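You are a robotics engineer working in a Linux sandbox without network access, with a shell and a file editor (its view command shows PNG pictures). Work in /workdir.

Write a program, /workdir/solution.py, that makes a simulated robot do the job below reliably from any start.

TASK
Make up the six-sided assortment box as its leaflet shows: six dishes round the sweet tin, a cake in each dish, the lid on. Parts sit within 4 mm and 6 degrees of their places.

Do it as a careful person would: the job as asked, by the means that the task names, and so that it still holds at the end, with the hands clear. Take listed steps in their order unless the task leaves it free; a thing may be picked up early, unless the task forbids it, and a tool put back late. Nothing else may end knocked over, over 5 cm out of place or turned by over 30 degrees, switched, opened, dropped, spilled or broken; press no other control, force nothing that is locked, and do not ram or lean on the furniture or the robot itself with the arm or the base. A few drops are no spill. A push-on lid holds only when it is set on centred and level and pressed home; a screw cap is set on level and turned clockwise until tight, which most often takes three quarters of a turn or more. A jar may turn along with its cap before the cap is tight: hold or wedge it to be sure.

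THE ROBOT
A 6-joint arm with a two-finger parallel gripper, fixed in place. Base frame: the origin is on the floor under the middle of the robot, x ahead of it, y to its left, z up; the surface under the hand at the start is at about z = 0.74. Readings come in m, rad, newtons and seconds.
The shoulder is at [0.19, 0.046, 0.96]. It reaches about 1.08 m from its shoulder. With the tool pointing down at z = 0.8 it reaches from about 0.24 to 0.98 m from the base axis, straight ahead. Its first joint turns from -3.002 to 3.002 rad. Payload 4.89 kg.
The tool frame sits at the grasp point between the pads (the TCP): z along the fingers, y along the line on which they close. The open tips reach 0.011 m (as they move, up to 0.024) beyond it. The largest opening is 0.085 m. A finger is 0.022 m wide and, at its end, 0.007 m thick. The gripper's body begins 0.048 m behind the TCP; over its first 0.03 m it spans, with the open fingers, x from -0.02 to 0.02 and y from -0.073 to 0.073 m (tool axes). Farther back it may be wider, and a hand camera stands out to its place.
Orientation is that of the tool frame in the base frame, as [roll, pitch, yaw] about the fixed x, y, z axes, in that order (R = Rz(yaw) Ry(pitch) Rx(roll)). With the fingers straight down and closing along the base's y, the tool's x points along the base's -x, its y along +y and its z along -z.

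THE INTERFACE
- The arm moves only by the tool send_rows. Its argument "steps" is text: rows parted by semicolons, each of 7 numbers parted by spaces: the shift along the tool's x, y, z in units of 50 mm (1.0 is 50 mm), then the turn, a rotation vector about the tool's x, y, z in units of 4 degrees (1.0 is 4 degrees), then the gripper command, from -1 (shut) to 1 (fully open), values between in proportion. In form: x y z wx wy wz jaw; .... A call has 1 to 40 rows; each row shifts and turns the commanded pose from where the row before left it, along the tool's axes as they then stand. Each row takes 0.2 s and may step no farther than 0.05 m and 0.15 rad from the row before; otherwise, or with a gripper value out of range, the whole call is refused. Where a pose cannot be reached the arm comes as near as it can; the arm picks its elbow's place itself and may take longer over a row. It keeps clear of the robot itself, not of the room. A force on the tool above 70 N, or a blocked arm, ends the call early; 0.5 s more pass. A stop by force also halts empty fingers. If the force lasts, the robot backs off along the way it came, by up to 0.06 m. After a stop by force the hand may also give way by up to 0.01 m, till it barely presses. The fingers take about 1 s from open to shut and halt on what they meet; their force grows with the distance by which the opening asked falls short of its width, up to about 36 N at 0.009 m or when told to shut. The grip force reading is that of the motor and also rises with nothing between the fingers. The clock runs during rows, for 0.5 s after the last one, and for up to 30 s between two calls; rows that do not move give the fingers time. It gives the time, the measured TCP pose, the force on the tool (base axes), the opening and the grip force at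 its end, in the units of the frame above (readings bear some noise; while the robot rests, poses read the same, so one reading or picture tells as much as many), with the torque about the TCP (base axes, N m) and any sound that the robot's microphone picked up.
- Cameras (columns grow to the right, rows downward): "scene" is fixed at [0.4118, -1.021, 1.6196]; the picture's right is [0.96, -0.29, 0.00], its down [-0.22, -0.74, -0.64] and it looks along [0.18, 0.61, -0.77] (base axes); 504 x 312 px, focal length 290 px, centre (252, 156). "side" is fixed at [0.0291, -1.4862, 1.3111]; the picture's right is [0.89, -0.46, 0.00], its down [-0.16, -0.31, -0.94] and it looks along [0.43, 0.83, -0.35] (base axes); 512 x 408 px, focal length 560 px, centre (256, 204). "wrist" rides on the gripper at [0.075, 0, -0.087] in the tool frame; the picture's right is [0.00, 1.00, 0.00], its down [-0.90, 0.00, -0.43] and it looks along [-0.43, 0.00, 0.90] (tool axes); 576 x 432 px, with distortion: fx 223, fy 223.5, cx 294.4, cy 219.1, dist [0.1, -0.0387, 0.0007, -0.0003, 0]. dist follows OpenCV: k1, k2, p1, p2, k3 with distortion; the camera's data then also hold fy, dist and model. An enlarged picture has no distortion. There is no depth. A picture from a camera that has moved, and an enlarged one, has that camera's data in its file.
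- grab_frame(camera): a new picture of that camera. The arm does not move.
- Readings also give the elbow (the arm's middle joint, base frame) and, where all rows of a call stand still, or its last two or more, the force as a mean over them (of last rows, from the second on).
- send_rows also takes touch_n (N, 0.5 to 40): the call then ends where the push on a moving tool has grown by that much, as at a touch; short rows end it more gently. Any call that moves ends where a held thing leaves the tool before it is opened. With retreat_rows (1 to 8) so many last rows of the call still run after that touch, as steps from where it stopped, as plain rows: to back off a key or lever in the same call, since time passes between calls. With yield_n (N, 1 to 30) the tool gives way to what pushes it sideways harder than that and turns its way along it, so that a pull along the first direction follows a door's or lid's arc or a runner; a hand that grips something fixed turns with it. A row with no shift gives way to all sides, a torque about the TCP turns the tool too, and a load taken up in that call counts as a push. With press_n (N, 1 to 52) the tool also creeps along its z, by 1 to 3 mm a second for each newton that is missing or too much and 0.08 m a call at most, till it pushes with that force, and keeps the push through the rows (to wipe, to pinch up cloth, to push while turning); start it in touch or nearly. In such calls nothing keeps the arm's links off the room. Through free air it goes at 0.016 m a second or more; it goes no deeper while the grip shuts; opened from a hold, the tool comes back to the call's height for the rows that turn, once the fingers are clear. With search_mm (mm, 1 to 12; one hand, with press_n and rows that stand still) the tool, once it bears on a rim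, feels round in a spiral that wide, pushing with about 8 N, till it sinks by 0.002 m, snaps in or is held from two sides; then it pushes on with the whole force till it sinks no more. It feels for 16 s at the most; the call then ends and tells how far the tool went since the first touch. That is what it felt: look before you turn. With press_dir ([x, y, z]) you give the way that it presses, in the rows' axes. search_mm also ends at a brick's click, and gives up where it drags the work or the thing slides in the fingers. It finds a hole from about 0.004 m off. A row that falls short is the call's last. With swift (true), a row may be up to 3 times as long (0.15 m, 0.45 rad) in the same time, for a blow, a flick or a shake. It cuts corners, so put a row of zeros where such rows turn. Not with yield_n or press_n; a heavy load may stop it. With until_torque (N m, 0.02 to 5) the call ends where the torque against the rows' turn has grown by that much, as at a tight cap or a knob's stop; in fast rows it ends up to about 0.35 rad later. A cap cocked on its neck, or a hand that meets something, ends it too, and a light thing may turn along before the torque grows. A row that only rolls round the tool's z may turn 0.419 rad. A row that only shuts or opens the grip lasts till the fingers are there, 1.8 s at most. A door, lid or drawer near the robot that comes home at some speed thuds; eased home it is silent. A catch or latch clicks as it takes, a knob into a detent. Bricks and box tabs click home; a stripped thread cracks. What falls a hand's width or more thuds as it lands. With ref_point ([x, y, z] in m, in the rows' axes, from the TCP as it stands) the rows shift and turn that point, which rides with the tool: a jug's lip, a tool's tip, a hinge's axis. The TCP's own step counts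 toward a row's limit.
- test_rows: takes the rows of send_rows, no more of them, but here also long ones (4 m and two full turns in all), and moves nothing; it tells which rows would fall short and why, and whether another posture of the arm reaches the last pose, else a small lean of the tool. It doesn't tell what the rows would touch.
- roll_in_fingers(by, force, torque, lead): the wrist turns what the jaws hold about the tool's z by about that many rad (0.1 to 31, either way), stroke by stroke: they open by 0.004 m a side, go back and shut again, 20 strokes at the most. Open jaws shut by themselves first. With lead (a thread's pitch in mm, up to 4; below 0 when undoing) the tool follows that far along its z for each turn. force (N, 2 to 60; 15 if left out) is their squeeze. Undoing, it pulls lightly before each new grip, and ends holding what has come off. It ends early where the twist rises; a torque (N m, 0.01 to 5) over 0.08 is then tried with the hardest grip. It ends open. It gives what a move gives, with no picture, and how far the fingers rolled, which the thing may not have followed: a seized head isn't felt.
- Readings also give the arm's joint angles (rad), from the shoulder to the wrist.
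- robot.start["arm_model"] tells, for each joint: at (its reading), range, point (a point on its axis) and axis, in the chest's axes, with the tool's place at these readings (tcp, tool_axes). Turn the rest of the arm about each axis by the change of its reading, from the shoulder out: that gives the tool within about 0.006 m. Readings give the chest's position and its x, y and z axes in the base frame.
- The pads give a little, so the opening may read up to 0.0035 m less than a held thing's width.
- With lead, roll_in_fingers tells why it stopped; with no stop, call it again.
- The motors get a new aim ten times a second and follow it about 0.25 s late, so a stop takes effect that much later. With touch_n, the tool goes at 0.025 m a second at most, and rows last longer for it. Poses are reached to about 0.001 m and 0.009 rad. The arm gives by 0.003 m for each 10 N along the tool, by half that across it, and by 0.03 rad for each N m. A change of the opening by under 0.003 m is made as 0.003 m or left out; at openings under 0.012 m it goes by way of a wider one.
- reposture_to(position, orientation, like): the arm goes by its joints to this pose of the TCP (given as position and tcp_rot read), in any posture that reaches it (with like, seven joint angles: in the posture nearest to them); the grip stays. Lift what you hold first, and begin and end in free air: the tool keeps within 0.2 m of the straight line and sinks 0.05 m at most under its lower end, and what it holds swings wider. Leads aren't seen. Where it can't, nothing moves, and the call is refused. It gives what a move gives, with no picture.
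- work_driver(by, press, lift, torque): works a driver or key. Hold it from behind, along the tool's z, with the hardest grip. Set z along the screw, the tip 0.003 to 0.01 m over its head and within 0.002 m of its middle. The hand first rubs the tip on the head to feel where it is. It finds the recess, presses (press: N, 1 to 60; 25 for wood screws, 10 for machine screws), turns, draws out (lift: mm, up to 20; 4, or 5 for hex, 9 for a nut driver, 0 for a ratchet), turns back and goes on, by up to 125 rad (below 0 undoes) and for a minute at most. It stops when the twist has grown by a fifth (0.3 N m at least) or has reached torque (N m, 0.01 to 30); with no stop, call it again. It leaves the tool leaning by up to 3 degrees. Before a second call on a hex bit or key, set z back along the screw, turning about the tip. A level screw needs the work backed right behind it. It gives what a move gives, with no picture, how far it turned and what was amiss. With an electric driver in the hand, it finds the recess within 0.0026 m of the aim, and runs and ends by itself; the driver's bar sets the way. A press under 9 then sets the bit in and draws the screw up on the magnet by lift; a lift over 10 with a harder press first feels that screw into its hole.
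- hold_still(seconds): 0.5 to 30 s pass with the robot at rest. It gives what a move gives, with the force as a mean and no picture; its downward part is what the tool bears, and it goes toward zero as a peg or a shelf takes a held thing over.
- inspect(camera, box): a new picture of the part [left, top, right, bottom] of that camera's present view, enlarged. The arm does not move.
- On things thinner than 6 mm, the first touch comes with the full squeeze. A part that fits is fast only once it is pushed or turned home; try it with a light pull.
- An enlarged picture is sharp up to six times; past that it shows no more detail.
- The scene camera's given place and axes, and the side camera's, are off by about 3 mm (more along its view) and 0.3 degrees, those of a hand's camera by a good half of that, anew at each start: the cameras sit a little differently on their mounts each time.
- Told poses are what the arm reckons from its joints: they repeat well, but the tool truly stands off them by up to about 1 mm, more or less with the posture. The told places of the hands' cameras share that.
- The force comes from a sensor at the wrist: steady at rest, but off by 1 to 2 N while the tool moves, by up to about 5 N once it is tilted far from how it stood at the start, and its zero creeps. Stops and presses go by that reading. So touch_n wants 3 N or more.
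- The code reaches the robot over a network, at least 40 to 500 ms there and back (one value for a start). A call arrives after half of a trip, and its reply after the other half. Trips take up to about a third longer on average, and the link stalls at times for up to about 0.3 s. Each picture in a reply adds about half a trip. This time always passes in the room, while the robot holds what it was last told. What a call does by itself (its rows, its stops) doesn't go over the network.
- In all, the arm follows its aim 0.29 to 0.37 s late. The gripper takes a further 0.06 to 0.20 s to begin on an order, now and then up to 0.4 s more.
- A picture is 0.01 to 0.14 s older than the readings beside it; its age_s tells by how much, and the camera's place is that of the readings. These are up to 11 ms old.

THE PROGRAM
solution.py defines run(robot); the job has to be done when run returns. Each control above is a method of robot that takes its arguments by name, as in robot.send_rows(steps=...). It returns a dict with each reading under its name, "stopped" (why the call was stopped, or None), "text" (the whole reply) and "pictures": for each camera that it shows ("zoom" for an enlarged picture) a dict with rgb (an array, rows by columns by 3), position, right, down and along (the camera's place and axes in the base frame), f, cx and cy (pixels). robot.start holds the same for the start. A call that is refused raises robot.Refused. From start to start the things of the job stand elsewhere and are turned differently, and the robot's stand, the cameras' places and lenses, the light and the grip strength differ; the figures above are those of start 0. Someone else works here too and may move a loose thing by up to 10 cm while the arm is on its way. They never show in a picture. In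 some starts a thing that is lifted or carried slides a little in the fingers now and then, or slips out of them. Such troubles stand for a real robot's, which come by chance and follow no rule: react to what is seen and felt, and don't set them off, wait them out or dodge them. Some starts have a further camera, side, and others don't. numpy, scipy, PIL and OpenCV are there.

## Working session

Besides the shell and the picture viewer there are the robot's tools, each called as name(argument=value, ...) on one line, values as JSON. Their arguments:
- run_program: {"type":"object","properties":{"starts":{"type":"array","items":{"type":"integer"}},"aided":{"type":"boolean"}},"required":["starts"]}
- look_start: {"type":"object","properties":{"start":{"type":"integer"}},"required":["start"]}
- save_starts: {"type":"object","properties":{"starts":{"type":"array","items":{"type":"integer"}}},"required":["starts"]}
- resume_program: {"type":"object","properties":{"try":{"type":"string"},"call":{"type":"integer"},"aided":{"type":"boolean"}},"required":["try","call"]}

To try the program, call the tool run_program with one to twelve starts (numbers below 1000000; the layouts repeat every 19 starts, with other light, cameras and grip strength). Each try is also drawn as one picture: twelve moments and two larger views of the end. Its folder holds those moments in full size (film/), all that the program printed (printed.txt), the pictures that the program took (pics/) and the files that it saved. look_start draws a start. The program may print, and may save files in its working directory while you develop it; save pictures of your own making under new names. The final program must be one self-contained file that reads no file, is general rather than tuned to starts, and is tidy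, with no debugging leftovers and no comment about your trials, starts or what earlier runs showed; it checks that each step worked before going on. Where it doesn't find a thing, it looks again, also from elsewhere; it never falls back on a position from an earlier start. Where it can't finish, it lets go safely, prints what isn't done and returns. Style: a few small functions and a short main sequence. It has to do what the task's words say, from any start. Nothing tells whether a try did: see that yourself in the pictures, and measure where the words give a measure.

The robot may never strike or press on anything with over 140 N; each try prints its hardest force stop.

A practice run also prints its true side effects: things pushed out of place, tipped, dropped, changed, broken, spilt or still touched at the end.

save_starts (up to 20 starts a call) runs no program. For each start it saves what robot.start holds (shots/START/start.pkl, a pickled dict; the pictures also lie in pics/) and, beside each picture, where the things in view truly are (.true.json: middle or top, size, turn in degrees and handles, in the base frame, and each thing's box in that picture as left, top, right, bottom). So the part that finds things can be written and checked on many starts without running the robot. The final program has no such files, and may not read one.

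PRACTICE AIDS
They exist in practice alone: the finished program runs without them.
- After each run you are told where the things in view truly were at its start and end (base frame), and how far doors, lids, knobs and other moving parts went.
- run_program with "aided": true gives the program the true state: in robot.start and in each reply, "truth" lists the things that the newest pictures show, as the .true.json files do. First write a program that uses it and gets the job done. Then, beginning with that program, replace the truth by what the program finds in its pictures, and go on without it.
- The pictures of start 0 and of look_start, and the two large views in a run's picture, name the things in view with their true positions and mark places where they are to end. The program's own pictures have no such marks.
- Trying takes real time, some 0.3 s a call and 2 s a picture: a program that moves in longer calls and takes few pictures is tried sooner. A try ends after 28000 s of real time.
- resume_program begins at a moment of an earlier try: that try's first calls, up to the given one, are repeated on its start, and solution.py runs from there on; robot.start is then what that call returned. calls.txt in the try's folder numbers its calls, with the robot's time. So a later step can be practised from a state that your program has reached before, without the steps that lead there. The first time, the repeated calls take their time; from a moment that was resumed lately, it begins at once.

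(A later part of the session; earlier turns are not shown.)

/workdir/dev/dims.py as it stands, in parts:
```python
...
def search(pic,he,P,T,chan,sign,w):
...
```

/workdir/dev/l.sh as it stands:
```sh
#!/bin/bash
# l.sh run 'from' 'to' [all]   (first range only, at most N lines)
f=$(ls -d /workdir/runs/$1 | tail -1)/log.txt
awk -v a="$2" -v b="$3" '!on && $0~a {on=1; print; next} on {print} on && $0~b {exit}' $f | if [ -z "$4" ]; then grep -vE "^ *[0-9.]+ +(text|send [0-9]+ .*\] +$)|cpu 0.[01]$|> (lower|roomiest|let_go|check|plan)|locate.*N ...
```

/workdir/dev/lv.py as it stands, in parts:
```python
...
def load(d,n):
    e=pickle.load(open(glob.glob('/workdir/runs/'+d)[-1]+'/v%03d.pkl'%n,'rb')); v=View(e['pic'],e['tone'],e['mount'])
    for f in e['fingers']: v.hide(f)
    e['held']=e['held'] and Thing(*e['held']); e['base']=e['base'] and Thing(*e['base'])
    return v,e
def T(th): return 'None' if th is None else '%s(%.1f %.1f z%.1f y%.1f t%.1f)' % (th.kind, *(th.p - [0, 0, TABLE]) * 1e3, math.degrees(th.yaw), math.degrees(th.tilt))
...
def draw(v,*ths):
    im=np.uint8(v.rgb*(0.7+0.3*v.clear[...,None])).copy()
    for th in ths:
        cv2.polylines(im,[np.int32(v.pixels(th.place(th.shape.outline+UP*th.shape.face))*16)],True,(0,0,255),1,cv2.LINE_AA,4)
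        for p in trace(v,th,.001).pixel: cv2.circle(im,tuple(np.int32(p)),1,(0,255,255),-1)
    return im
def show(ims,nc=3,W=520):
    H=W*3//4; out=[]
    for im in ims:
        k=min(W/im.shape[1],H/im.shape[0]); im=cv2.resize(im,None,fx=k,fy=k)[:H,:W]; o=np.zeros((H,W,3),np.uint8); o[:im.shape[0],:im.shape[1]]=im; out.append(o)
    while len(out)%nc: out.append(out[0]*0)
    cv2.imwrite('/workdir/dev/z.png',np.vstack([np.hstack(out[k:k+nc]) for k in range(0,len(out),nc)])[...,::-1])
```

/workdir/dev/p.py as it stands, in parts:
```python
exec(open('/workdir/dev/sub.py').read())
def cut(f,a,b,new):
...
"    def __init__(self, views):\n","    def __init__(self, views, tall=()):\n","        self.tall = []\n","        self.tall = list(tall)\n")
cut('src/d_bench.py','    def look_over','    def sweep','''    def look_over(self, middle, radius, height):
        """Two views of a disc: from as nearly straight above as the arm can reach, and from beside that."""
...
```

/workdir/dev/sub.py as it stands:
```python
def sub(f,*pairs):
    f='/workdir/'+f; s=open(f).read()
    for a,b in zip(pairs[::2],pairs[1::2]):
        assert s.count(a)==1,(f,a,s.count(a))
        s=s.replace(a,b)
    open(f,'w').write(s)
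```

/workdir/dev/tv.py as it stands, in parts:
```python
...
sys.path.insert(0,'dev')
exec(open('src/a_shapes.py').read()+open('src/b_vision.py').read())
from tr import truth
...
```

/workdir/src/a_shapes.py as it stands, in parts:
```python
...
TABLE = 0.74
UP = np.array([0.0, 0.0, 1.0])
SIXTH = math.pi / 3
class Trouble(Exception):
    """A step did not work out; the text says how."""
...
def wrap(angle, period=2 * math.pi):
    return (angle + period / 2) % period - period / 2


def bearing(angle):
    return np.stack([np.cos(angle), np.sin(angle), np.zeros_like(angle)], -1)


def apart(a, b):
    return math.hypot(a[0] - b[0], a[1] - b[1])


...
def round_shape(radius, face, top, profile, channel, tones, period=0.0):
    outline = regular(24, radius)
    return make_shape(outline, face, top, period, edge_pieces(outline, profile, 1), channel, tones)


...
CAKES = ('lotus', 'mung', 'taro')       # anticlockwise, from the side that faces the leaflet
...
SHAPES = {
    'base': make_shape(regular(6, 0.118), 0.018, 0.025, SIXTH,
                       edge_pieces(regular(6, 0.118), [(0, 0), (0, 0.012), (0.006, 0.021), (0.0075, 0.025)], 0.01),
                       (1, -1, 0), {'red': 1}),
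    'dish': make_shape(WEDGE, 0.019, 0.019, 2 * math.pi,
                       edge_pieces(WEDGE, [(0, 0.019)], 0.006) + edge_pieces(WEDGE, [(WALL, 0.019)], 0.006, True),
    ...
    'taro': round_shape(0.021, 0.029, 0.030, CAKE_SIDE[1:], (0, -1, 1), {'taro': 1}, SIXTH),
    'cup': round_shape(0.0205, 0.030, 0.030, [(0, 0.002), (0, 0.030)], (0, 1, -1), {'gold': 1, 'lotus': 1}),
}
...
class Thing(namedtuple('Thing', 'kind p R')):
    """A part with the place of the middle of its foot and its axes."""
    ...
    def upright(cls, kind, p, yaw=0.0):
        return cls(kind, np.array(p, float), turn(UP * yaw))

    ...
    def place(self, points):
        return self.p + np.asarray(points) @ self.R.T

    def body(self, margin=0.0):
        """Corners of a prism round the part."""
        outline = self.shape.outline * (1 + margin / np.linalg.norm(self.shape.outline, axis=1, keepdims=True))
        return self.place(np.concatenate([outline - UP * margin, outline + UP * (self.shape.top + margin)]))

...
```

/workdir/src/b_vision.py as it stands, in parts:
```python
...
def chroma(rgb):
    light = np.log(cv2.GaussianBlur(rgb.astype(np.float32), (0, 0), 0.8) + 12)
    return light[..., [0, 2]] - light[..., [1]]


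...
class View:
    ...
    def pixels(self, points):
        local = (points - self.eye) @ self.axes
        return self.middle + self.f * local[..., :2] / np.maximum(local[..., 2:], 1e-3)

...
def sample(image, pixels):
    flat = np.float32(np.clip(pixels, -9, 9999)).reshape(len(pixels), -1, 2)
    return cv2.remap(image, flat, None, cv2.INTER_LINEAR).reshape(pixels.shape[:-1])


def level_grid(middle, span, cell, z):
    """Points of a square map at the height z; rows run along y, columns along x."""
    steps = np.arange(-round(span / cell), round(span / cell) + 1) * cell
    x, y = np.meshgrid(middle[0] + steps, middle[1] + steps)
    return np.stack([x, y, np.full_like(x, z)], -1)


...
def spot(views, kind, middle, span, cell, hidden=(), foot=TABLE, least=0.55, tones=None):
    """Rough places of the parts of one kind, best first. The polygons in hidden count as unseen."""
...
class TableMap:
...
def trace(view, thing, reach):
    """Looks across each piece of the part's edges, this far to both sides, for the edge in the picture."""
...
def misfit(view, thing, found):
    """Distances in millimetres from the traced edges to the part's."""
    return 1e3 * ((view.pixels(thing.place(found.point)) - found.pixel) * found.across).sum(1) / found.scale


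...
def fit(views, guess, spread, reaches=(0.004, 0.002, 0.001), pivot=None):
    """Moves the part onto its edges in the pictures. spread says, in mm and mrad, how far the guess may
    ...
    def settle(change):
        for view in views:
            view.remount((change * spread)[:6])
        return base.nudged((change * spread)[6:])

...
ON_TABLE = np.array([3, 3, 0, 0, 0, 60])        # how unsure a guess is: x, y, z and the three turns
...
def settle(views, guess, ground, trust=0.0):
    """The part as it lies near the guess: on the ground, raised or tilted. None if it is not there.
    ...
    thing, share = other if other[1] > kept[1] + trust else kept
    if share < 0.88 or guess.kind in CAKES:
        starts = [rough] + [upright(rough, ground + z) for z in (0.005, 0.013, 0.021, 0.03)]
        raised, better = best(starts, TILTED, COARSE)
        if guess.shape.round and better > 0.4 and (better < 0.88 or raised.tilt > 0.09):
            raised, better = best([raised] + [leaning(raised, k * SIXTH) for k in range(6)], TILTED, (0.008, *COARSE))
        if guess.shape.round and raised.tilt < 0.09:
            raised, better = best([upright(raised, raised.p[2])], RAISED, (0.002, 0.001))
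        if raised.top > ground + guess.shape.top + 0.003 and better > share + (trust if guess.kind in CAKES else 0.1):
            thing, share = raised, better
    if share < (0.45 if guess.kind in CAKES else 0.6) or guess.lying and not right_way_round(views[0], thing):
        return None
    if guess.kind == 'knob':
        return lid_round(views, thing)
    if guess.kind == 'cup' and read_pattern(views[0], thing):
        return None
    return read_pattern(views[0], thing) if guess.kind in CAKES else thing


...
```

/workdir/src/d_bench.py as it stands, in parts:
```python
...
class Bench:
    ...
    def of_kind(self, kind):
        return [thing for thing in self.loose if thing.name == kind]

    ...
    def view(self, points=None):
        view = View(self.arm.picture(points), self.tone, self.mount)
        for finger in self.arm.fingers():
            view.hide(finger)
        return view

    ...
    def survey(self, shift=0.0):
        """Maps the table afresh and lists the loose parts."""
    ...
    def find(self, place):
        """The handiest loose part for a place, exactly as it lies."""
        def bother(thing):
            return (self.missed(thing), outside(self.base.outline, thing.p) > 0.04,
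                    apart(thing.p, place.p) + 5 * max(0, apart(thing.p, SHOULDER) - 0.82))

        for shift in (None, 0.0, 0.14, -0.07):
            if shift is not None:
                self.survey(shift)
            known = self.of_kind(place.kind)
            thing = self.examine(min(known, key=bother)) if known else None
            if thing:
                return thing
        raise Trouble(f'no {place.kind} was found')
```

```bash
cd /workdir && N=40 dev/l.sh 037_start36 '867.1 < examine' 'zzz'; echo; grep -n "TIP" runs/037_start40/log.txt runs/037_start29/log.txt; N=40 dev/l.sh 037_start40 'TIP' 'zzz'; cat > dev/t.py <<'E'
exec(open('/workdir/dev/lv.py').read())
ims=[np.uint8(load(r,n)[0].rgb) for r,n in (('037_start29',582),('037_start29',583),('037_start36',192),('037_start36',244))]
show(ims,4,480)
E
python dev/t.py
```

```text
 867.1 < examine cup(680.2 -104.3 z8.0 y0.0 t0.0) cpu 0.3
 867.1 loose mung(450.7 -11.3 z0.0 y0.0 t0.0) lid(780.1 -385.1 z0.0 y29.4 t0.0) cup(680.2 -104.3 z8.0 y0.0 t0.0) tall [([0.68, -0.99], 0.835), ([0.79, -0.73], 0.835), ([0
 867.1 > survey -0.07
 867.1 > review
 872.0 fit#192 refind_base base(756.9 -120.6 z0.0 y-4.1 t0.0) q0.99 d [-0.4 -0.1 0. ] [ 0. 0. -0.]
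 872.0 settle#192 <genexpr> tin(758.2 -121.6 z5.0 y-4.0 t0.0) -> tin(757.8 -113.1 z3.1 y0.3 t12.9) 0.96 0.79 0.79 0.81 0.81 0.81 0.81 0.58 0.81 0.92 0.73 0.58 0.42 0.58 0
 872.0 settle#192 <genexpr> lotus(831.3 -125.9 z8.0 y55.6 t0.0) -> lotus(831.4 -126.1 z8.0 y114.6 t0.0) 1.00 0.98 0.98 1.00 1.00 1.00 1.00 0.38 0.98
 872.0 settle#192 <genexpr> mung(798.6 -57.8 z8.0 y-3.8 t0.0) -> mung(799.0 -58.1 z8.0 y-3.8 t0.0) 1.00 0.92 0.92 1.00 1.00 1.00 0.98 0.98 1.00
 872.0 settle#192 <genexpr> taro(723.8 -53.2 z8.0 y54.9 t0.0) -> taro(724.1 -52.9 z8.0 y54.9 t0.0) 1.00 1.00 1.00 0.98 0.98 0.98 0.98 0.44 1.00
 872.0 < review . cpu 1.0
 888.8 settle#192 settled tin(758.9 -121.6 z5.0 y0.0 t0.0) -> tin(759.0 -122.0 z5.0 y0.0 t0.0) 1.00 0.83 0.83 0.90 0.83 0.85 0.83 0.56 0.90 0.92 0.73 0.58 0.54 0.65 0.75
 888.8 settle#192 settled tin(685.9 -99.6 z5.0 y0.0 t0.0) -> None 0.29 0.17 0.27 0.33 0.29 0.17 0.21 0.25
 888.8 settle#192 settled tin(611.9 -123.6 z5.0 y0.0 t0.0) -> None 0.33 0.18 0.18 0.18 0.18 0.25 0.19 0.22 0.18
 888.8 settle#192 settled lotus(766.9 -115.6 z8.0 y0.0 t0.0) -> None 0.25 0.19 0.19 0.29 0.25 0.27 0.27 0.27
 888.8 settle#192 settled lotus(757.9 -132.6 z8.0 y0.0 t0.0) -> None 0.33 0.10 0.29 0.29 0.29 0.35 0.35 0.29
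 888.8 settle#192 settled knob(769.9 -116.6 z12.0 y0.0 t0.0) -> None 0.21 0.17 0.15 0.12 0.21 0.21 0.21 0.33
 888.8 settle#192 settled knob(762.9 -138.6 z12.0 y0.0 t0.0) -> None 0.25 0.19 0.19 0.21 0.21 0.15 0.21 0.17 0.19
 888.8 settle#192 settled knob(775.9 -130.6 z12.0 y0.0 t0.0) -> None 0.17 0.10 0.12 0.08 0.12 0.15 0.15 0.25 0.25
 888.8 settle#192 settled cup(766.9 -114.6 z8.0 y0.0 t0.0) -> None 0.29 0.23 0.23 0.38 0.38 0.35 0.29 0.27
 888.8 settle#192 settled cup(758.9 -131.6 z8.0 y0.0 t0.0) -> None 0.38 0.19 0.19 0.27 0.35 0.38 0.42 0.31 0.48 0.44 0.42 0.29 0.40 0.44 0.44
 888.8 loose tin(759.0 -122.0 z5.0 y0.0 t0.0) mung(451.4 -10.5 z0.0 y0.0 t0.0) lid(780.1 -385.1 z0.0 y29.4 t0.0) tall [([0.68, -0.99], 0.835), ([0.79, -0.73], 0.835), ([0
 888.8 ! move_in no lotus was found
 888.8 > free_hand
 899.0 > review
 905.2 fit#200 refind_base base(757.1 -120.4 z0.0 y-4.0 t0.0) q0.96 d [0.1 0.3 0. ] [0. 0. 0.]
 905.2 settle#200 <genexpr> dish(827.1 -125.5 z5.0 y-4.0 t0.0) -> dish(827.1 -125.8 z5.0 y-4.1 t0.0) 0.97 0.96 0.96
 905.2 settle#200 <genexpr> dish(797.2 -62.9 z5.0 y55.9 t0.0) -> dish(797.3 -63.3 z5.0 y55.8 t0.0) 0.98 0.95 0.95
 905.2 settle#200 <genexpr> dish(727.7 -57.1 z5.0 y115.7 t0.0) -> dish(727.9 -57.4 z5.0 y115.7 t0.0) 0.93 0.95 0.95
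 905.2 settle#200 <genexpr> dish(687.5 -114.5 z5.0 y176.3 t0.0) -> dish(687.6 -115.0 z5.0 y176.2 t0.0) 0.97 0.98 0.98
 905.2 settle#200 <genexpr> dish(717.2 -177.9 z5.0 y-124.0 t0.0) -> dish(717.3 -178.4 z5.0 y-124.0 t0.0) 0.97 0.93 0.93
 905.2 settle#200 <genexpr> dish(787.9 -183.2 z5.0 y-64.1 t0.0) -> dish(787.9 -183.5 z5.0 y-64.0 t0.0) 0.97 0.97 0.97
 905.2 settle#200 <genexpr> tin(757.1 -120.4 z5.0 y-4.0 t0.0) -> tin(758.9 -122.0 z5.0 y-4.0 t0.0) 1.00 0.85 0.85 0.79 0.81 0.81 0.79 0.60 0.81 0.92 0.83 0.56 0.56 0.69 0
 905.2 < review . cpu 1.0
 905.2 > move_in 10
 905.2 > survey 0.0
 905.2 > review
 910.1 fit#202 refind_base base(757.0 -120.5 z0.0 y-4.1 t0.0) q0.97 d [-0.1 -0.2 0. ] [ 0. 0. -0.]
 910.1 settle#202 <genexpr> tin(758.8 -122.1 z5.0 y-4.1 t0.0) -> tin(758.8 -122.0 z5.0 y-4.1 t0.0) 1.00 0.81 0.83 0.77 0.79 0.81 0.79 0.50 0.85 0.90 0.79 0.62 0.54 0.62 0
 910.1 settle#202 <genexpr> lotus(831.5 -126.0 z8.0 y114.6 t0.0) -> lotus(831.4 -126.1 z8.0 y114.6 t0.0) 1.00 1.00 1.00 1.00 1.00 1.00 1.00 0.31 1.00
 910.1 settle#202 <genexpr> mung(799.1 -58.0 z8.0 y-3.8 t0.0) -> mung(798.9 -57.9 z8.0 y-3.8 t0.0) 1.00 0.94 0.94 1.00 1.00 1.00 1.00 0.56 1.00

runs/037_start40/log.txt:806: 826.2 TIP taro(487.5 -725.8 z22.7 y4.0 t77.3) 
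runs/037_start29/log.txt:567: 568.4 TIP mung(448.9 72.7 z22.7 y21.9 t77.3) 
runs/037_start29/log.txt:642: 654.6 TIP taro(478.9 217.2 z22.7 y36.3 t77.3) 
runs/037_start29/log.txt:991: 953.6 TIP mung(476.6 -32.4 z22.7 y39.5 t77.3) 
 826.2 TIP taro(487.5 -725.8 z22.7 y4.0 t77.3) 
 826.2 ! move_in tipped on purpose
 826.2 > free_hand
 828.1 > review
 835.4 fit#148 refind_base base(763.7 -300.9 z0.0 y2.0 t0.0) q0.96 d [0.1 0.1 0. ] [ 0. 0. -0.]
 835.4 settle#148 <genexpr> tin(763.6 -299.8 z5.0 y2.2 t0.0) -> tin(763.9 -300.0 z5.0 y2.2 t0.0) 1.00 0.85 0.85 0.87 0.87 0.80 0.61 0.52 0.83 0.65 0.82 0.87 0.89 0.64 0.5
 835.4 settle#148 <genexpr> lotus(837.8 -298.0 z8.0 y2.1 t0.0) -> lotus(838.0 -298.3 z8.0 y2.1 t0.0) 0.92 0.92 0.92 0.85 0.85 0.83 0.54 0.44 0.90 0.81 0.83 0.94 0.94 0.85
 835.4 settle#148 <genexpr> mung(799.8 -235.7 z8.0 y2.0 t0.0) -> mung(799.7 -235.9 z8.0 y2.0 t0.0) 1.00 1.00 1.00 0.98 0.98 0.98 0.56 0.54 1.00
 835.4 settle#148 <genexpr> taro(724.4 -236.8 z8.0 y2.9 t0.0) -> taro(724.1 -237.0 z8.0 y2.9 t0.0) 1.00 0.96 0.96 0.98 1.00 0.98 1.00 0.29 1.00
 835.4 settle#148 <genexpr> lotus(687.9 -302.7 z8.0 y1.9 t0.0) -> lotus(688.2 -302.7 z8.0 y1.9 t0.0) 0.71 0.73 0.77 0.77 0.75 0.73 0.44 0.17 0.73 0.75 0.69 0.75 0.29 0.73
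 835.4 settle#148 <genexpr> mung(727.8 -367.7 z8.0 y60.9 t0.0) -> mung(728.1 -368.0 z8.0 y60.9 t0.0) 0.83 0.85 0.85 0.96 0.92 0.88 0.48 0.54 0.92
 835.4 < review . cpu 2.6
 835.4 > move_in 12
 835.4 > examine taro(471.4 -732.9 z0.0 y0.0 t0.0)
 846.1 settle#150 settled taro(458.4 -737.9 z0.0 y0.0 t0.0) -> None 0.42 0.35 0.38 0.46 0.38 0.38 0.35 0.10 0.44 0.35 0.33 0.29 0.38 0.42 0.54
 846.1 settle#150 settled lying taro(462.8 -736.2 z0.0 y-155.6 t0.0) -> lying taro(462.8 -736.2 z0.0 y-155.5 t0.0) 1.00 1.00 1.00
 846.1 < examine lying taro(462.8 -736.2 z0.0 y-155.5 t0.0) cpu 1.6
 846.1 > set_aside lying taro(462.8 -736.2 z0.0 y-155.5 t0.0)
 846.1 > survey
 846.1 > review
 854.9 fit#152 refind_base base(763.5 -300.9 z0.0 y2.0 t0.0) q0.93 d [-0.2 -0. 0. ] [ 0. 0. -0.]
 854.9 settle#152 <genexpr> tin(763.7 -300.0 z5.0 y2.2 t0.0) -> tin(763.8 -300.2 z5.0 y2.2 t0.0) 1.00 0.78 0.78 0.88 0.81 0.83 0.65 0.50 0.78 0.78 0.82 0.80 0.89 0.78 0.6
 854.9 settle#152 <genexpr> lotus(837.9 -298.3 z8.0 y2.1 t0.0) -> lotus(837.8 -298.3 z8.0 y2.1 t0.0) 0.96 0.90 0.90 0.92 0.85 0.85 0.50 0.48 0.92 0.85 0.83 0.90 0.92 0.85
 854.9 settle#152 <genexpr> mung(799.5 -235.9 z8.0 y2.0 t0.0) -> mung(799.6 -235.9 z8.0 y2.0 t0.0) 0.96 0.98 0.98 1.00 0.98 0.98 0.58 0.56 0.98
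 854.9 settle#152 <genexpr> taro(724.0 -237.0 z8.0 y2.9 t0.0) -> taro(723.9 -236.9 z8.0 y2.9 t0.0) 1.00 1.00 1.00 0.98 0.98 0.98 0.98 0.46 1.00
 854.9 settle#152 <genexpr> lotus(688.0 -302.8 z8.0 y1.9 t0.0) -> lotus(688.0 -302.8 z8.0 y1.9 t0.0) 0.75 0.65 0.62 0.71 0.71 0.73 0.42 0.25 0.73 0.67 0.62 0.73 0.73 0.71
 854.9 settle#152 <genexpr> mung(728.0 -368.0 z8.0 y60.9 t0.0) -> mung(727.9 -368.0 z8.0 y60.9 t0.0) 0.92 0.88 0.88 0.90 0.92 0.92 0.52 0.25 0.90
 854.9 < review . cpu 2.2
 881.2 settle#152 settled knob(775.5 -306.9 z12.0 y0.0 t0.0) -> None 0.21 0.10 0.15 0.13 0.12 0.07 0.21 0.09 0.19
 881.2 settle#152 settled knob(758.5 -294.9 z12.0 y0.0 t0.0) -> None 0.25 0.21 0.19 0.21 0.22 0.12 0.13 0.15 0.21
 881.2 settle#152 settled knob(775.5 -284.9 z12.0 y0.0 t0.0) -> None 0.22 0.26 0.23 0.25 0.19 0.11 0.13 0.17
 881.2 loose taro(458.7 -735.3 z0.0 y0.0 t0.0) lid(655.3 -20.1 z0.9 y29.6 t0.1) tall [([0.81, -0.89], 0.835), ([0.76, 0.32], 0.835), ([1.06, -0.32], 1.01)]
 881.2 > pick_up lying taro(462.8 -736.2 z0.0 y-155.5 t0.0) [473 -732 z36.7 h0.43 l-0.72 r0.00]
 890.7 fit#160 pick_up lying taro(463.3 -736.1 z-1.0 y-155.5 t0.0) q0.88 d [-0.5 0.1 -1. ] [0. 0. 0.]
 894.3 send 11 [473 -732 z35.7 h0.43 l-0.72 r0.00] gap 60/60.1 F0.1 err [-0.1 0.1 0.4] [-2.9 -0.2 0.6] f [0.2 1.4 2.4] T 
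 898.9 send 5 [473 -732 z81.7 h0.43 l-0.72 r0.00] gap 40/40.0 F0.2 err [-0. 0.3 0.2] [-2.9 -0.2 0.6] f [0.4 1.5 2.6] STOP stopped in row 5: the held thing left the tool; 
 898.9 ! pick_up the move was stopped: stopped in row 5: the held thing left the tool; 
 898.9 ! set_aside the move was stopped: stopped in row 5: the held thing left the tool; 
 898.9 ! move_in the move was stopped: stopped in row 5: the held thing left the tool; 
 898.9 > free_hand
```

View /workdir/dev/z.png

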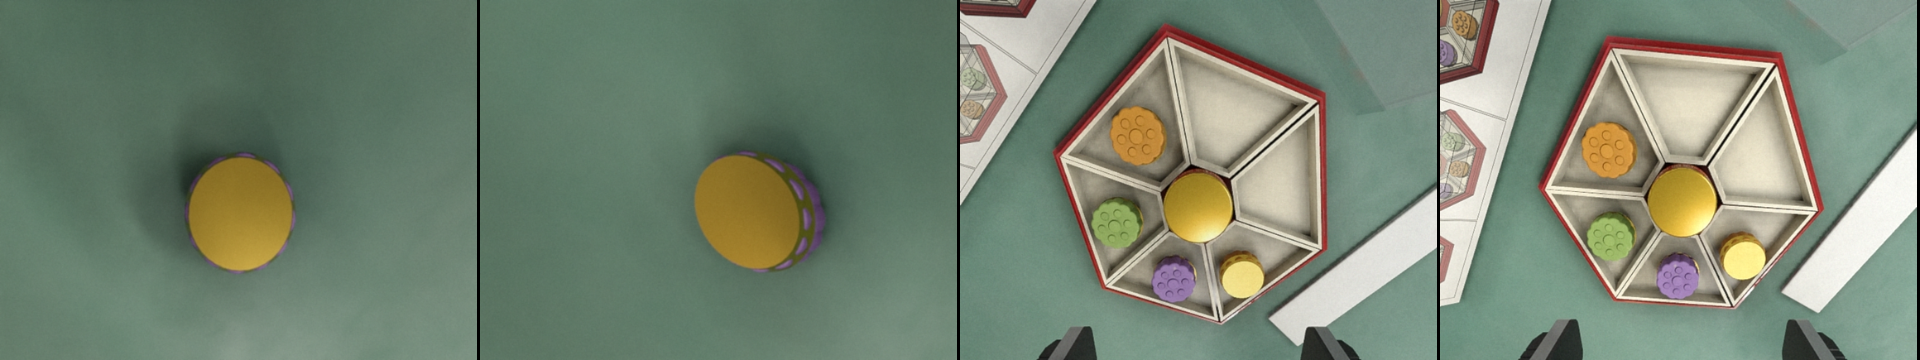

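```bash
cd /workdir && N=30 dev/l.sh 037_start40 '898.9 > free_hand' 'zzz' | grep -v genexpr; cat > dev/t.py <<'E'
exec(open('/workdir/dev/lv.py').read())
import re
def sc(view,cake):
    cell, span = 0.00025, 0.024
    light = sample(view.rgb.mean(2), view.pixels(cake.place(level_grid((0, 0), span, cell, cake.shape.face))))
    grooves = np.sqrt(np.maximum(0, cv2.GaussianBlur(light, (0, 0), 3) - cv2.GaussianBlur(light, (0, 0), 1.2)))
    yaws = np.radians(np.arange(60))
    ring = bearing(np.arange(16) * math.pi / 8)
    dots = (0.012 * bearing(yaws[:, None] + np.arange(6) * SIXTH))[:, :, None] + 0.0034 * ring
    lines = np.concatenate([dots.reshape(60, -1, 3), np.tile(0.006 * ring, (60, 2, 1))], 1)
    middles = level_grid((0, 0), 0.003, 0.0005, 0).reshape(-1, 1, 1, 3)
    score = sample(grooves, ((middles + lines)[..., :2] + span) / cell).mean(2).max(0)
    yaw = yaws[score.argmax()]; o=score[abs(wrap(yaws - yaw, SIXTH)) > 0.25].max()
    return score.max(), score.max()/o, score.max()-o
np.set_printoptions(precision=2)
for r in (23,29,36,40,43):
    res={}
    for l in open(f'runs/037_start{r}/log.txt'):
        m=re.search(r'settle#(\d+) .*-> (lotus|mung|taro|cup)\((\S+) (\S+) z(\S+) y(\S+) t0.0',l)
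        if m and len(res.get(m[2],[]))<25:
            v,e=load(f'037_start{r}',int(m[1])); th=Thing.upright(m[2],[float(m[3])/1e3,float(m[4])/1e3,TABLE+float(m[5])/1e3])
            x,y=np.int32(v.pixels(th.place(UP*0.03)))
            res.setdefault(m[2],[]).append([*sc(v,th),*v.chroma[y-5:y+5,x-5:x+5].mean((0,1))])
    for k,a in res.items(): print(r,k,len(a),np.min(a,0),np.max(a,0))
for n in (522,552,582): print(np.array(sc(load('037_start29',n)[0],Thing.upright('cup',[0.587,0.23,TABLE]))))
for n in (192,244,254):
    v=load('037_start36',n)[0]; th=Thing.upright('cup',[0.6802,-0.1043,TABLE+0.008]); x,y=np.int32(v.pixels(th.place(UP*0.03))); print(np.array(sc(v,th)),v.chroma[y-5:y+5,x-5:x+5].mean((0,1)))
ims=[]
for n in range(161,178):
    v=load('037_start40',n)[0]; x,y=np.int32(v.pixels(np.array([0.429,-0.749,0.77])))
    if 10<x<v.rgb.shape[1]-10 and 10<y<v.rgb.shape[0]-10: ims.append(np.uint8(v.rgb)); print(n,v.chroma[y-2:y+2,x-2:x+2].mean((0,1)))
show(ims,4,480)
E
python dev/t.py
```

```text
 898.9 > free_hand
 904.0 > review
 911.3 fit#163 refind_base base(764.0 -300.7 z0.0 y2.1 t0.0) q0.96 d [0.5 0.2 0. ] [0. 0. 0.]
 911.3 < review . cpu 1.3
 911.3 > move_in 12
 911.3 > examine lying taro(463.4 -735.9 z0.0 y-155.5 t0.0)
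 926.8 < examine None cpu 1.7
 926.8 > survey 0.0
 926.8 > review
 934.7 fit#169 refind_base base(763.8 -300.8 z0.0 y2.1 t0.0) q0.94 d [-0.2 -0.1 0. ] [0. 0. 0.]
 934.7 < review . cpu 1.2
 954.7 settle#169 settled knob(818.8 -304.8 z12.0 y0.0 t0.0) -> None 0.50 0.27 0.21 0.40 0.40 0.36 0.38 0.48 0.46 0.46 0.50 0.48 0.44 0.42 0.46
 954.7 settle#169 settled knob(743.8 -303.8 z12.0 y0.0 t0.0) -> None 0.10 0.18 0.24 0.26 0.30 0.16 0.16 0.10
 954.7 settle#169 settled knob(756.8 -315.8 z12.0 y0.0 t0.0) -> None 0.26 0.11 0.13 0.08 0.10 0.13 0.14 0.19
 954.7 settle#169 settled cup(827.8 -300.8 z8.0 y0.0 t0.0) -> None 0.67 0.10 0.81 0.98 0.98 0.98 0.67 0.52 0.98 0.96 0.44 0.98 0.98 0.98 0.98
 954.7 loose lid(655.3 -20.1 z0.9 y29.6 t0.1) tall [([0.81, -0.89], 0.835), ([0.76, 0.32], 0.835), ([1.06, -0.32], 1.01)]
 954.7 > survey 0.14
 954.7 > review
23 lotus 25 [ 1.69  1.76  0.77  0.57 -0.77] [ 2.73  2.19  1.48  0.61 -0.6 ]
23 mung 25 [ 1.74  1.61  0.66  0.05 -0.47] [ 2.62  2.14  1.39  0.09 -0.38]
23 taro 25 [2.11 1.82 0.98 0.46 0.43] [2.72 2.2  1.47 0.47 0.46]
23 cup 9 [ 0.46  1.    0.    0.38 -0.75] [ 0.69  1.13  0.08  0.39 -0.68]
29 lotus 25 [ 0.98  1.54  0.34  0.54 -0.83] [ 2.37  2.24  1.32  0.58 -0.54]
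29 mung 25 [ 1.08  1.65  0.43  0.06 -0.49] [ 2.37  2.21  1.3   0.08 -0.42]
29 taro 25 [1.35 1.67 0.56 0.45 0.44] [2.42 2.3  1.37 0.46 0.47]
29 cup 2 [ 0.38  1.01  0.    0.38 -0.79] [ 0.39  1.02  0.01  0.38 -0.78]
36 lotus 25 [ 1.54  1.72  0.64  0.51 -0.75] [ 2.65  2.36  1.52  0.53 -0.55]
36 mung 25 [ 1.58  1.74  0.67  0.05 -0.45] [ 2.68  2.31  1.52  0.06 -0.38]
36 taro 25 [1.79 1.8  0.82 0.39 0.41] [2.69 2.25 1.47 0.41 0.43]
36 cup 3 [ 0.45  1.    0.    0.33 -0.74] [ 0.47  1.07  0.03  0.34 -0.63]
40 taro 25 [1.84 1.65 0.75 0.45 0.45] [2.66 2.08 1.36 0.48 0.48]
40 lotus 25 [ 1.65  1.63  0.63  0.55 -0.79] [ 2.64  2.14  1.33  0.58 -0.52]
40 mung 25 [ 1.74  1.74  0.75  0.08 -0.49] [ 2.78  2.24  1.52  0.09 -0.38]
43 lotus 14 [ 1.15  1.55  0.41  0.54 -0.77] [ 2.35  2.23  1.3   0.57 -0.55]
43 mung 12 [ 1.35  1.65  0.53  0.06 -0.46] [ 2.34  2.17  1.26  0.07 -0.41]
43 taro 9 [1.55 1.82 0.7  0.43 0.43] [2.6  2.34 1.49 0.46 0.47]
[0.37 1.05 0.02]
[0.38 1.04 0.02]
[0.36 1.05 0.02]
[0.51 1.1  0.04] [ 0.29 -0.37]
[0.47 1.11 0.05] [ 0.26 -0.38]
[0.46 1.07 0.03] [ 0.29 -0.38]
161 [ 0.21 -0.19]
162 [ 0.25 -0.2 ]
165 [ 0.33 -0.41]
166 [ 0.36 -0.5 ]
167 [ 0.37 -0.66]
168 [ 0.36 -0.64]
175 [ 0.26 -0.22]
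176 [ 0.36 -0.64]
```

View /workdir/dev/z.png

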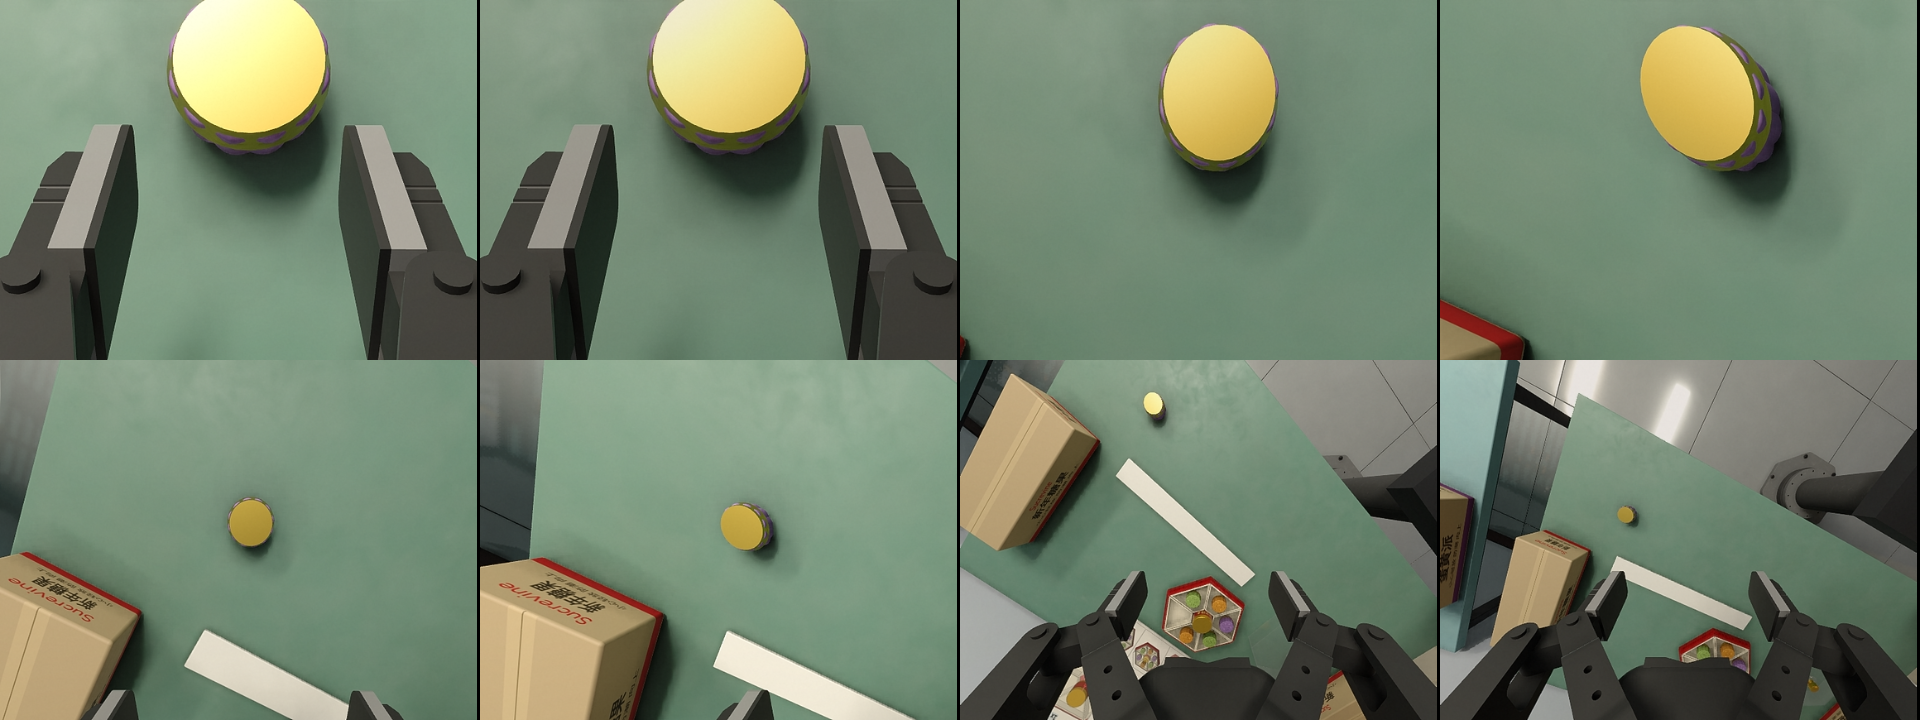

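```bash
cd /workdir && grep -E "settle#.*-> cup|fit#.* cup" runs/037_start{23,29,36}/log.txt | sed 's/  */ /g; s/runs.037_//' | cut -c1-150; cat > dev/t.py <<'E'
exec(open('/workdir/dev/lv.py').read())
import re
cases=[(29,582,(.588,.231,0)),(29,552,(.588,.231,0)),(29,554,(.588,.231,0)),(36,192,(.680,-.104,.008)),(36,190,(.680,-.104,.008)),(36,244,(.680,-.104,.008)),(40,165,(.429,-.749,0)),(40,167,(.429,-.749,0))]
for l in open('runs/037_start23/log.txt'):
    m=re.search(r'settle#(\d+) .*-> (cup)\((\S+) (\S+) z(\S+) y(\S+) t0.0',l)
    if m: cases.append((23,int(m[1]),(float(m[3])/1e3,float(m[4])/1e3,0.008*(float(m[5])>5))))
V=[[load(f'037_start{r}',n+k)[0] for k in (0,1)] for r,n,p in cases]
np.set_printoptions(precision=2)
for rad,prof,ch in [(0.0205,[(0,0.002),(0,0.03)],(0,1,-1)),(0.021,[(0,0.019),(0.002,0.03)],(0,1,-1)),(0.0195,[(0,0.029),(0,0.03)],(0.5,0.5,-0.5)),(0.019,[(0,0.029),(0,0.03)],(0.5,0.5,-0.5)),(0.0195,[(0,0.029),(0,0.03)],(0.5,0.5,0)),(0.02,[(0,0.029),(0,0.03)],(0.5,0.5,0)),(0.0195,[(0,0.029),(0,0.03)],(1,0,0))]:
    SHAPES['cup']=round_shape(rad,0.03,0.03,prof,ch,{'gold':1})
    out=[]
    for (r,n,p),vs in zip(cases,V):
        g=Thing.upright('cup',np.array(p)+[0.002,0.001,TABLE]); th,q=fit(vs,g,ON_TABLE); out.append((q,apart(th.p,p)*1e3,np.median(misfit(vs[0],th,trace(vs[0],th,0.002)))))
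    print(rad,prof,ch); print(np.array(out).T)
E
python dev/t.py
```

```text
start23/log.txt:1008.7 settle#181 settled cup(533.9 -446.2 z0.0 y0.0 t0.0) -> cup(533.4 -445.1 z0.0 y0.0 t0.0) 0.96 0.81 0.81 0.92 0.92 0.92 0.94 0.71
start23/log.txt:1012.8 fit#183 pick_up cup(533.4 -445.0 z-1.5 y0.0 t0.0) q0.96 d [ 0. 0.1 -1.5] [0. 0. 0.]
start23/log.txt:1084.8 settle#191 settled cup(760.0 -115.7 z8.0 y0.0 t0.0) -> cup(755.2 -107.3 z15.3 y2.4 t23.7) 0.58 0.58 0.58 0.79 0.79 0.79 0.73 0.
start23/log.txt:1100.5 settle#199 settled cup(760.2 -116.3 z8.0 y0.0 t0.0) -> cup(755.5 -108.0 z14.1 y2.4 t22.1) 0.75 0.62 0.65 0.60 0.60 0.60 0.62 0.
start23/log.txt:1128.4 settle#201 settled cup(760.6 -115.8 z8.0 y0.0 t0.0) -> cup(755.4 -107.9 z14.0 y2.2 t22.2) 0.71 0.67 0.67 0.65 0.65 0.65 0.67 0.
start23/log.txt:1144.7 settle#209 settled cup(760.4 -115.9 z8.0 y0.0 t0.0) -> cup(756.7 -107.4 z14.8 y-3.4 t23.4) 0.79 0.52 0.46 0.65 0.65 0.65 0.52 0
start23/log.txt:1193.5 settle#211 settled cup(760.8 -115.5 z8.0 y0.0 t0.0) -> cup(755.3 -106.8 z15.9 y2.5 t25.7) 0.50 0.60 0.56 0.65 0.67 0.67 0.60 0.
start23/log.txt:1202.5 settle#223 settled cup(760.3 -115.8 z8.0 y0.0 t0.0) -> cup(756.7 -107.2 z14.9 y0.4 t24.0) 0.79 0.48 0.48 0.85 0.85 0.85 0.60 0.
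start23/log.txt:1218.0 settle#227 settled cup(760.7 -116.2 z8.0 y0.0 t0.0) -> cup(756.4 -107.4 z14.9 y0.4 t24.1) 0.79 0.52 0.54 0.83 0.83 0.90 0.62 0.
start23/log.txt:1246.3 settle#229 settled cup(760.7 -115.5 z8.0 y0.0 t0.0) -> cup(755.4 -107.1 z15.4 y-3.0 t24.3) 0.48 0.38 0.30 0.57 0.57 0.53 0.59 0
start23/log.txt:1267.2 settle#237 settled cup(760.4 -116.1 z8.0 y0.0 t0.0) -> cup(756.4 -107.1 z15.3 y0.5 t24.2) 0.79 0.48 0.50 0.85 0.85 0.85 0.60 0.
start23/log.txt:1272.4 fit#239 pick_up cup(756.7 -107.2 z14.8 y0.4 t24.1) q0.94 d [ 0.3 0.2 -0.1] [0. 0. 0.]
start23/log.txt:1310.1 settle#248 settled cup(760.3 -113.6 z0.0 y0.0 t0.0) -> cup(762.6 -107.7 z18.3 y3.5 t29.4) 0.54 0.33 0.38 0.73 0.75 0.77 0.77 0.
start23/log.txt:1318.0 settle#250 settled cup(758.6 -116.7 z8.0 y0.0 t0.0) -> cup(754.5 -107.9 z15.0 y-3.0 t24.5) 0.79 0.48 0.50 0.83 0.83 0.83 0.58 0
start23/log.txt:1346.8 settle#252 settled cup(758.7 -116.8 z8.0 y0.0 t0.0) -> cup(753.6 -108.1 z15.4 y-0.4 t24.2) 0.42 0.40 0.35 0.69 0.71 0.65 0.67 0
start23/log.txt:1367.1 settle#260 settled cup(759.6 -117.1 z8.0 y0.0 t0.0) -> cup(755.7 -107.5 z14.8 y0.5 t24.7) 0.75 0.52 0.52 0.83 0.88 0.83 0.62 0.
start23/log.txt:1372.6 fit#262 pick_up cup(754.5 -107.8 z14.8 y-3.0 t24.5) q1.00 d [ 0.1 -0. -0.2] [0. 0. 0.]
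start23/log.txt:1412.7 settle#269 settled cup(886.5 -63.2 z0.0 y0.0 t0.0) -> cup(893.9 -51.3 z19.2 y-1.0 t29.1) 0.12 0.10 0.12 0.10 0.10 0.06 0.48 0.1
start23/log.txt:1714.2 settle#322 settled cup(504.0 -439.2 z0.0 y0.0 t0.0) -> cup(503.4 -438.7 z0.0 y0.0 t0.0) 1.00 0.60 0.60 0.77 0.77 0.81 0.79 0.83
start23/log.txt:1718.6 fit#324 pick_up cup(503.7 -438.6 z-1.8 y0.0 t0.0) q0.54 d [ 0.3 0.1 -1.8] [0. 0. 0.]
start23/log.txt:1840.8 settle#340 settled cup(876.7 -110.8 z8.0 y0.0 t0.0) -> cup(887.9 -114.3 z10.2 y0.9 t27.2) 0.42 0.40 0.42 0.60 0.65 0.58 0.35 0.
start23/log.txt:1859.5 settle#348 settled cup(876.9 -110.3 z8.0 y0.0 t0.0) -> cup(876.9 -110.2 z8.0 y0.0 t0.0) 0.92 0.75 0.77 0.77 0.71 0.79 0.75 0.75
start23/log.txt:1953.0 settle#364 settled cup(877.1 -110.6 z8.0 y0.0 t0.0) -> cup(886.1 -108.3 z13.4 y-5.3 t23.3) 0.46 0.50 0.50 0.56 0.46 0.65 0.44 0
start23/log.txt:1969.9 settle#372 settled cup(876.1 -110.3 z8.0 y0.0 t0.0) -> cup(876.5 -109.6 z12.9 y0.4 t0.0) 0.92 0.60 0.58 0.65 0.69 0.75 0.73 0.7
start23/log.txt:1998.5 settle#374 settled cup(876.8 -109.7 z8.0 y0.0 t0.0) -> cup(885.3 -110.8 z14.2 y4.8 t21.1) 0.71 0.46 0.46 0.69 0.67 0.60 0.48 0.
start23/log.txt:2015.9 settle#382 settled cup(877.3 -110.8 z8.0 y0.0 t0.0) -> cup(876.9 -110.3 z8.0 y0.0 t0.0) 0.92 0.75 0.75 0.81 0.81 0.67 0.77 0.77
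start23/log.txt:2044.8 settle#384 settled cup(877.0 -110.6 z8.0 y0.0 t0.0) -> cup(877.6 -110.3 z8.0 y0.0 t0.0) 0.83 0.65 0.65 0.65 0.60 0.65 0.65 0.58
start23/log.txt:2063.5 settle#392 settled cup(877.6 -110.3 z8.0 y0.0 t0.0) -> cup(877.6 -110.3 z8.0 y0.0 t0.0) 0.92 0.65 0.69 0.69 0.73 0.75 0.73 0.75
start23/log.txt:2079.8 settle#396 settled cup(876.6 -110.3 z8.0 y0.0 t0.0) -> cup(877.3 -110.4 z8.0 y0.0 t0.0) 0.92 0.67 0.67 0.69 0.69 0.75 0.75 0.75
start23/log.txt:2108.5 settle#398 settled cup(877.0 -110.7 z8.0 y0.0 t0.0) -> cup(888.6 -108.8 z15.4 y3.7 t30.0) 0.75 0.58 0.58 0.60 0.60 0.67 0.52 0.
start23/log.txt:2125.5 settle#406 settled cup(876.6 -109.8 z8.0 y0.0 t0.0) -> cup(877.2 -110.5 z8.0 y0.0 t0.0) 0.92 0.65 0.65 0.75 0.77 0.77 0.77 0.77
start23/log.txt:2132.0 fit#408 pick_up cup(877.0 -110.5 z8.9 y0.0 t0.0) q0.95 d [-0.3 -0. 0.9] [0. 0. 0.]
start23/log.txt:2174.1 settle#415 settled cup(892.7 -65.7 z0.0 y0.0 t0.0) -> cup(896.4 -47.0 z11.4 y0.0 t21.7) 0.18 0.03 0.11 0.85 0.80 0.16 0.28 0.16
start29/log.txt:1776.9 settle#346 settled cup(586.9 230.1 z0.0 y0.0 t0.0) -> cup(587.0 229.6 z0.0 y0.0 t0.0) 1.00 0.58 0.60 0.81 0.79 0.81 0.81 0.81 0
start29/log.txt:2184.4 settle#434 settled cup(586.4 230.3 z0.0 y0.0 t0.0) -> cup(587.1 229.6 z0.0 y0.0 t0.0) 1.00 0.60 0.54 0.81 0.81 0.77 0.81 0.79 0
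start36/log.txt: 760.0 settle#164 settled cup(448.1 -336.9 z0.0 y0.0 t0.0) -> cup(447.9 -336.7 z0.0 y0.0 t0.0) 0.96 1.00 1.00
start36/log.txt: 763.0 fit#166 pick_up cup(447.9 -336.7 z-1.2 y0.0 t0.0) q1.00 d [ 0.1 0. -1.2] [0. 0. 0.]
start36/log.txt: 853.2 settle#182 settled cup(682.3 -106.5 z8.0 y0.0 t0.0) -> cup(680.3 -104.3 z8.0 y0.0 t0.0) 0.96 0.73 0.71 0.88 0.90 0.88 0.50 0.48
start36/log.txt: 867.1 settle#190 settled cup(680.3 -104.3 z8.0 y0.0 t0.0) -> cup(680.2 -104.3 z8.0 y0.0 t0.0) 0.96 0.90 0.90
0.0205 [(0, 0.002), (0, 0.03)] (0, 1, -1)
[[ 0.73  0.71  0.54  0.69  0.9   0.69  0.71  0.54  0.79  0.65  0.77  0.62  0.75  0.65  0.65  0.65  0.65]
 [ 0.93  0.94  1.32  0.72  0.32  0.44  1.92  1.54  0.04  0.48  0.01  1.08  0.08  0.06  0.06  0.12  0.09]
 [ 0.88  0.9   0.2   0.2   0.13  0.38  0.37  0.94  0.32  0.88 -0.27  0.   -0.24  0.   -0.07  0.    0.  ]]
0.021 [(0, 0.019), (0.002, 0.03)] (0, 1, -1)
[[ 0.85  0.88  0.52  0.65  0.79  0.58  0.81  0.56  0.79  0.98  0.65  0.46  0.65  0.48  0.58  0.6   0.6 ]
 [ 0.79  1.07  0.72  1.16  0.9   1.04  0.39  1.52  0.57  1.01  2.53  0.92  2.52  1.91  2.42  2.59  2.27]
 [ 0.21  0.27  0.1  -0.85 -0.03 -0.83  0.34  0.83 -0.12  0.27  0.56 -0.25  0.56  0.3   1.16  0.95  0.26]]
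0.0195 [(0, 0.029), (0, 0.03)] (0.5, 0.5, -0.5)
[[ 1.    1.    1.    1.    0.77  0.98  1.    1.    0.98  1.    0.52  0.35  0.54  0.67  0.56  0.58  0.62]
 [ 0.6   0.55  0.11  0.75  0.89  0.72  0.84  1.33  0.13  1.11  1.25  1.14  1.18  1.43  1.41  1.48  1.49]
 [ 0.    0.   -0.2   0.2  -0.84  0.2   0.    0.    0.35  0.03 -0.57 -0.8  -0.89 -0.15 -0.1  -0.03 -0.08]]
0.019 [(0, 0.029), (0, 0.03)] (0.5, 0.5, -0.5)
[[ 0.96  0.98  0.85  0.94  0.69  0.9   1.    1.    1.    1.    0.48  0.42  0.48  0.54  0.52  0.52  0.58]
 [ 0.09  0.34  0.23  0.96  1.52  0.94  0.86  1.58  0.14  1.37  1.82  1.74  1.67  1.85  1.9   2.01  1.87]
 [-0.51 -0.51 -0.68 -0.21 -0.98 -0.22 -0.47 -0.46 -0.15 -0.47 -0.31 -0.27 -0.46 -0.12  0.07  0.15 -0.08]]
0.0195 [(0, 0.029), (0, 0.03)] (0.5, 0.5, 0)
[[ 1.    1.    1.    0.96  0.71  0.96  1.    1.    1.    1.    0.54  0.6   0.6   0.67  0.54  0.54  0.6 ]
 [ 0.56  0.5   0.18  0.65  1.01  0.66  0.83  1.37  0.15  1.14  1.22  2.58  1.24  1.33  1.38  1.5   1.3 ]
 [ 0.    0.04 -0.09  0.2  -0.84  0.2   0.    0.    0.38  0.09 -0.3   0.45 -0.21  0.    0.   -0.03 -0.12]]
0.02 [(0, 0.029), (0, 0.03)] (0.5, 0.5, 0)
[[ 1.    1.    0.94  0.71  0.75  0.69  0.98  1.    0.79  1.    0.71  0.6   0.69  0.6   0.52  0.54  0.6 ]
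 [ 0.25  0.55  0.42  0.44  0.31  0.32  0.89  1.31  0.42  1.09  0.86  1.92  0.91  0.75  0.87  0.91  0.93]
 [ 0.55  0.55  0.4   0.4  -0.08  0.5   0.48  0.5   0.65  0.59 -0.39  0.14 -0.14  0.    0.    0.   -0.15]]
0.0195 [(0, 0.029), (0, 0.03)] (1, 0, 0)
[[ 1.    1.    1.    0.96  0.75  0.96  1.    1.    0.98  1.    0.54  0.65  0.58  0.67  0.58  0.58  0.58]
 [ 0.56  0.48  0.19  0.61  1.55  0.63  0.83  1.39  0.12  1.14  1.23  2.35  1.36  1.33  1.38  1.46  1.41]
 [ 0.03  0.07 -0.1   0.2  -0.56  0.19 -0.03  0.    0.35  0.09 -0.42  0.15 -0.07  0.    0.    0.   -0.16]]
```

```bash
cd /workdir && python - <<'E'
exec(open('dev/sub.py').read())
sub('src/a_shapes.py',"""round_shape(0.0205, 0.030, 0.030, [(0, 0.002), (0, 0.030)], (0, 1, -1), {'gold': 1, 'lotus': 1}),""",
"""round_shape(0.0195, 0.030, 0.030, [(0, 0.029), (0, 0.030)], (0.5, 0.5, -0.5),
                       {'gold': 1, 'veiled gold': 1, 'lotus': 1, 'carton': 0.6}),""")
sub('src/b_vision.py',"""    if share < (0.45 if guess.kind in CAKES else 0.6)""","""    if share < (0.45 if guess.kind in CAKES else 0.6)""",
"""        if raised.top > ground + guess.shape.top + 0.003 and better > share + (trust if guess.kind in CAKES else 0.1):
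""","""        sunk = guess.kind == 'tin' and share > 0.6 and raised.body()[:, 2].min() < ground - 0.004
        higher = raised.top > ground + guess.shape.top + 0.003
        if higher and not sunk and better > share + (trust if guess.kind in CAKES else 0.1):
""")
sub('src/d_bench.py',"""                self.survey(shift)
""","""                self.survey(shift)
            if self.of_kind('cup'):
                raise Trouble('a cake lies upside down')
""")
E
cat > dev/t.py <<'E'
exec(open('/workdir/dev/lv.py').read())
import re
cases=[(29,582,(.588,.231,0)),(29,554,(.588,.231,0)),(36,192,(.680,-.104,.008)),(36,190,(.680,-.104,.008)),(40,165,(.429,-.749,0)),(23,340,(.877,-.110,.008)),(23,348,(.877,-.110,.008)),(23,364,(.877,-.110,.008)),(23,191,(.76,-.116,.008)),(23,199,(.76,-.116,.008)),(23,223,(.76,-.116,.008))]
ims=[]
for r,n,p in cases:
    vs=[load(f'037_start{r}',n+k)[0] for k in (0,1)]
    gs=[g for g in spot(vs[:1],'cup',p,0.1,0.001,[],TABLE+p[2],0.3) if apart(g.p,p)<0.015]
    ths=[settle(vs,g,TABLE+p[2]) for g in gs]; print(r,n,[T(t) for t in ths])
    if n in (340,348,199,190): ims+=[draw(v,*filter(None,ths)) for v in vs]
show(ims,4,480)
E
python dev/t.py
```

```text
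29 582 ['cup(587.5 230.7 z0.0 y0.0 t0.0)']
29 554 ['cup(587.9 231.0 z0.0 y0.0 t0.0)']
36 192 ['None', 'cup(680.1 -103.2 z8.0 y0.0 t0.0)']
36 190 ['cup(680.8 -104.0 z8.0 y0.0 t0.0)']
40 165 ['cup(429.7 -748.6 z0.0 y0.0 t0.0)']
23 340 ['cup(882.0 -105.7 z16.6 y0.1 t18.8)']
23 348 ['cup(882.7 -102.3 z14.8 y2.5 t26.1)']
23 364 ['cup(885.0 -103.1 z14.8 y1.4 t27.5)']
23 191 ['cup(761.1 -116.9 z8.0 y0.0 t0.0)']
23 199 ['None']
23 223 ['cup(754.2 -115.8 z17.8 y-1.6 t12.3)']
```

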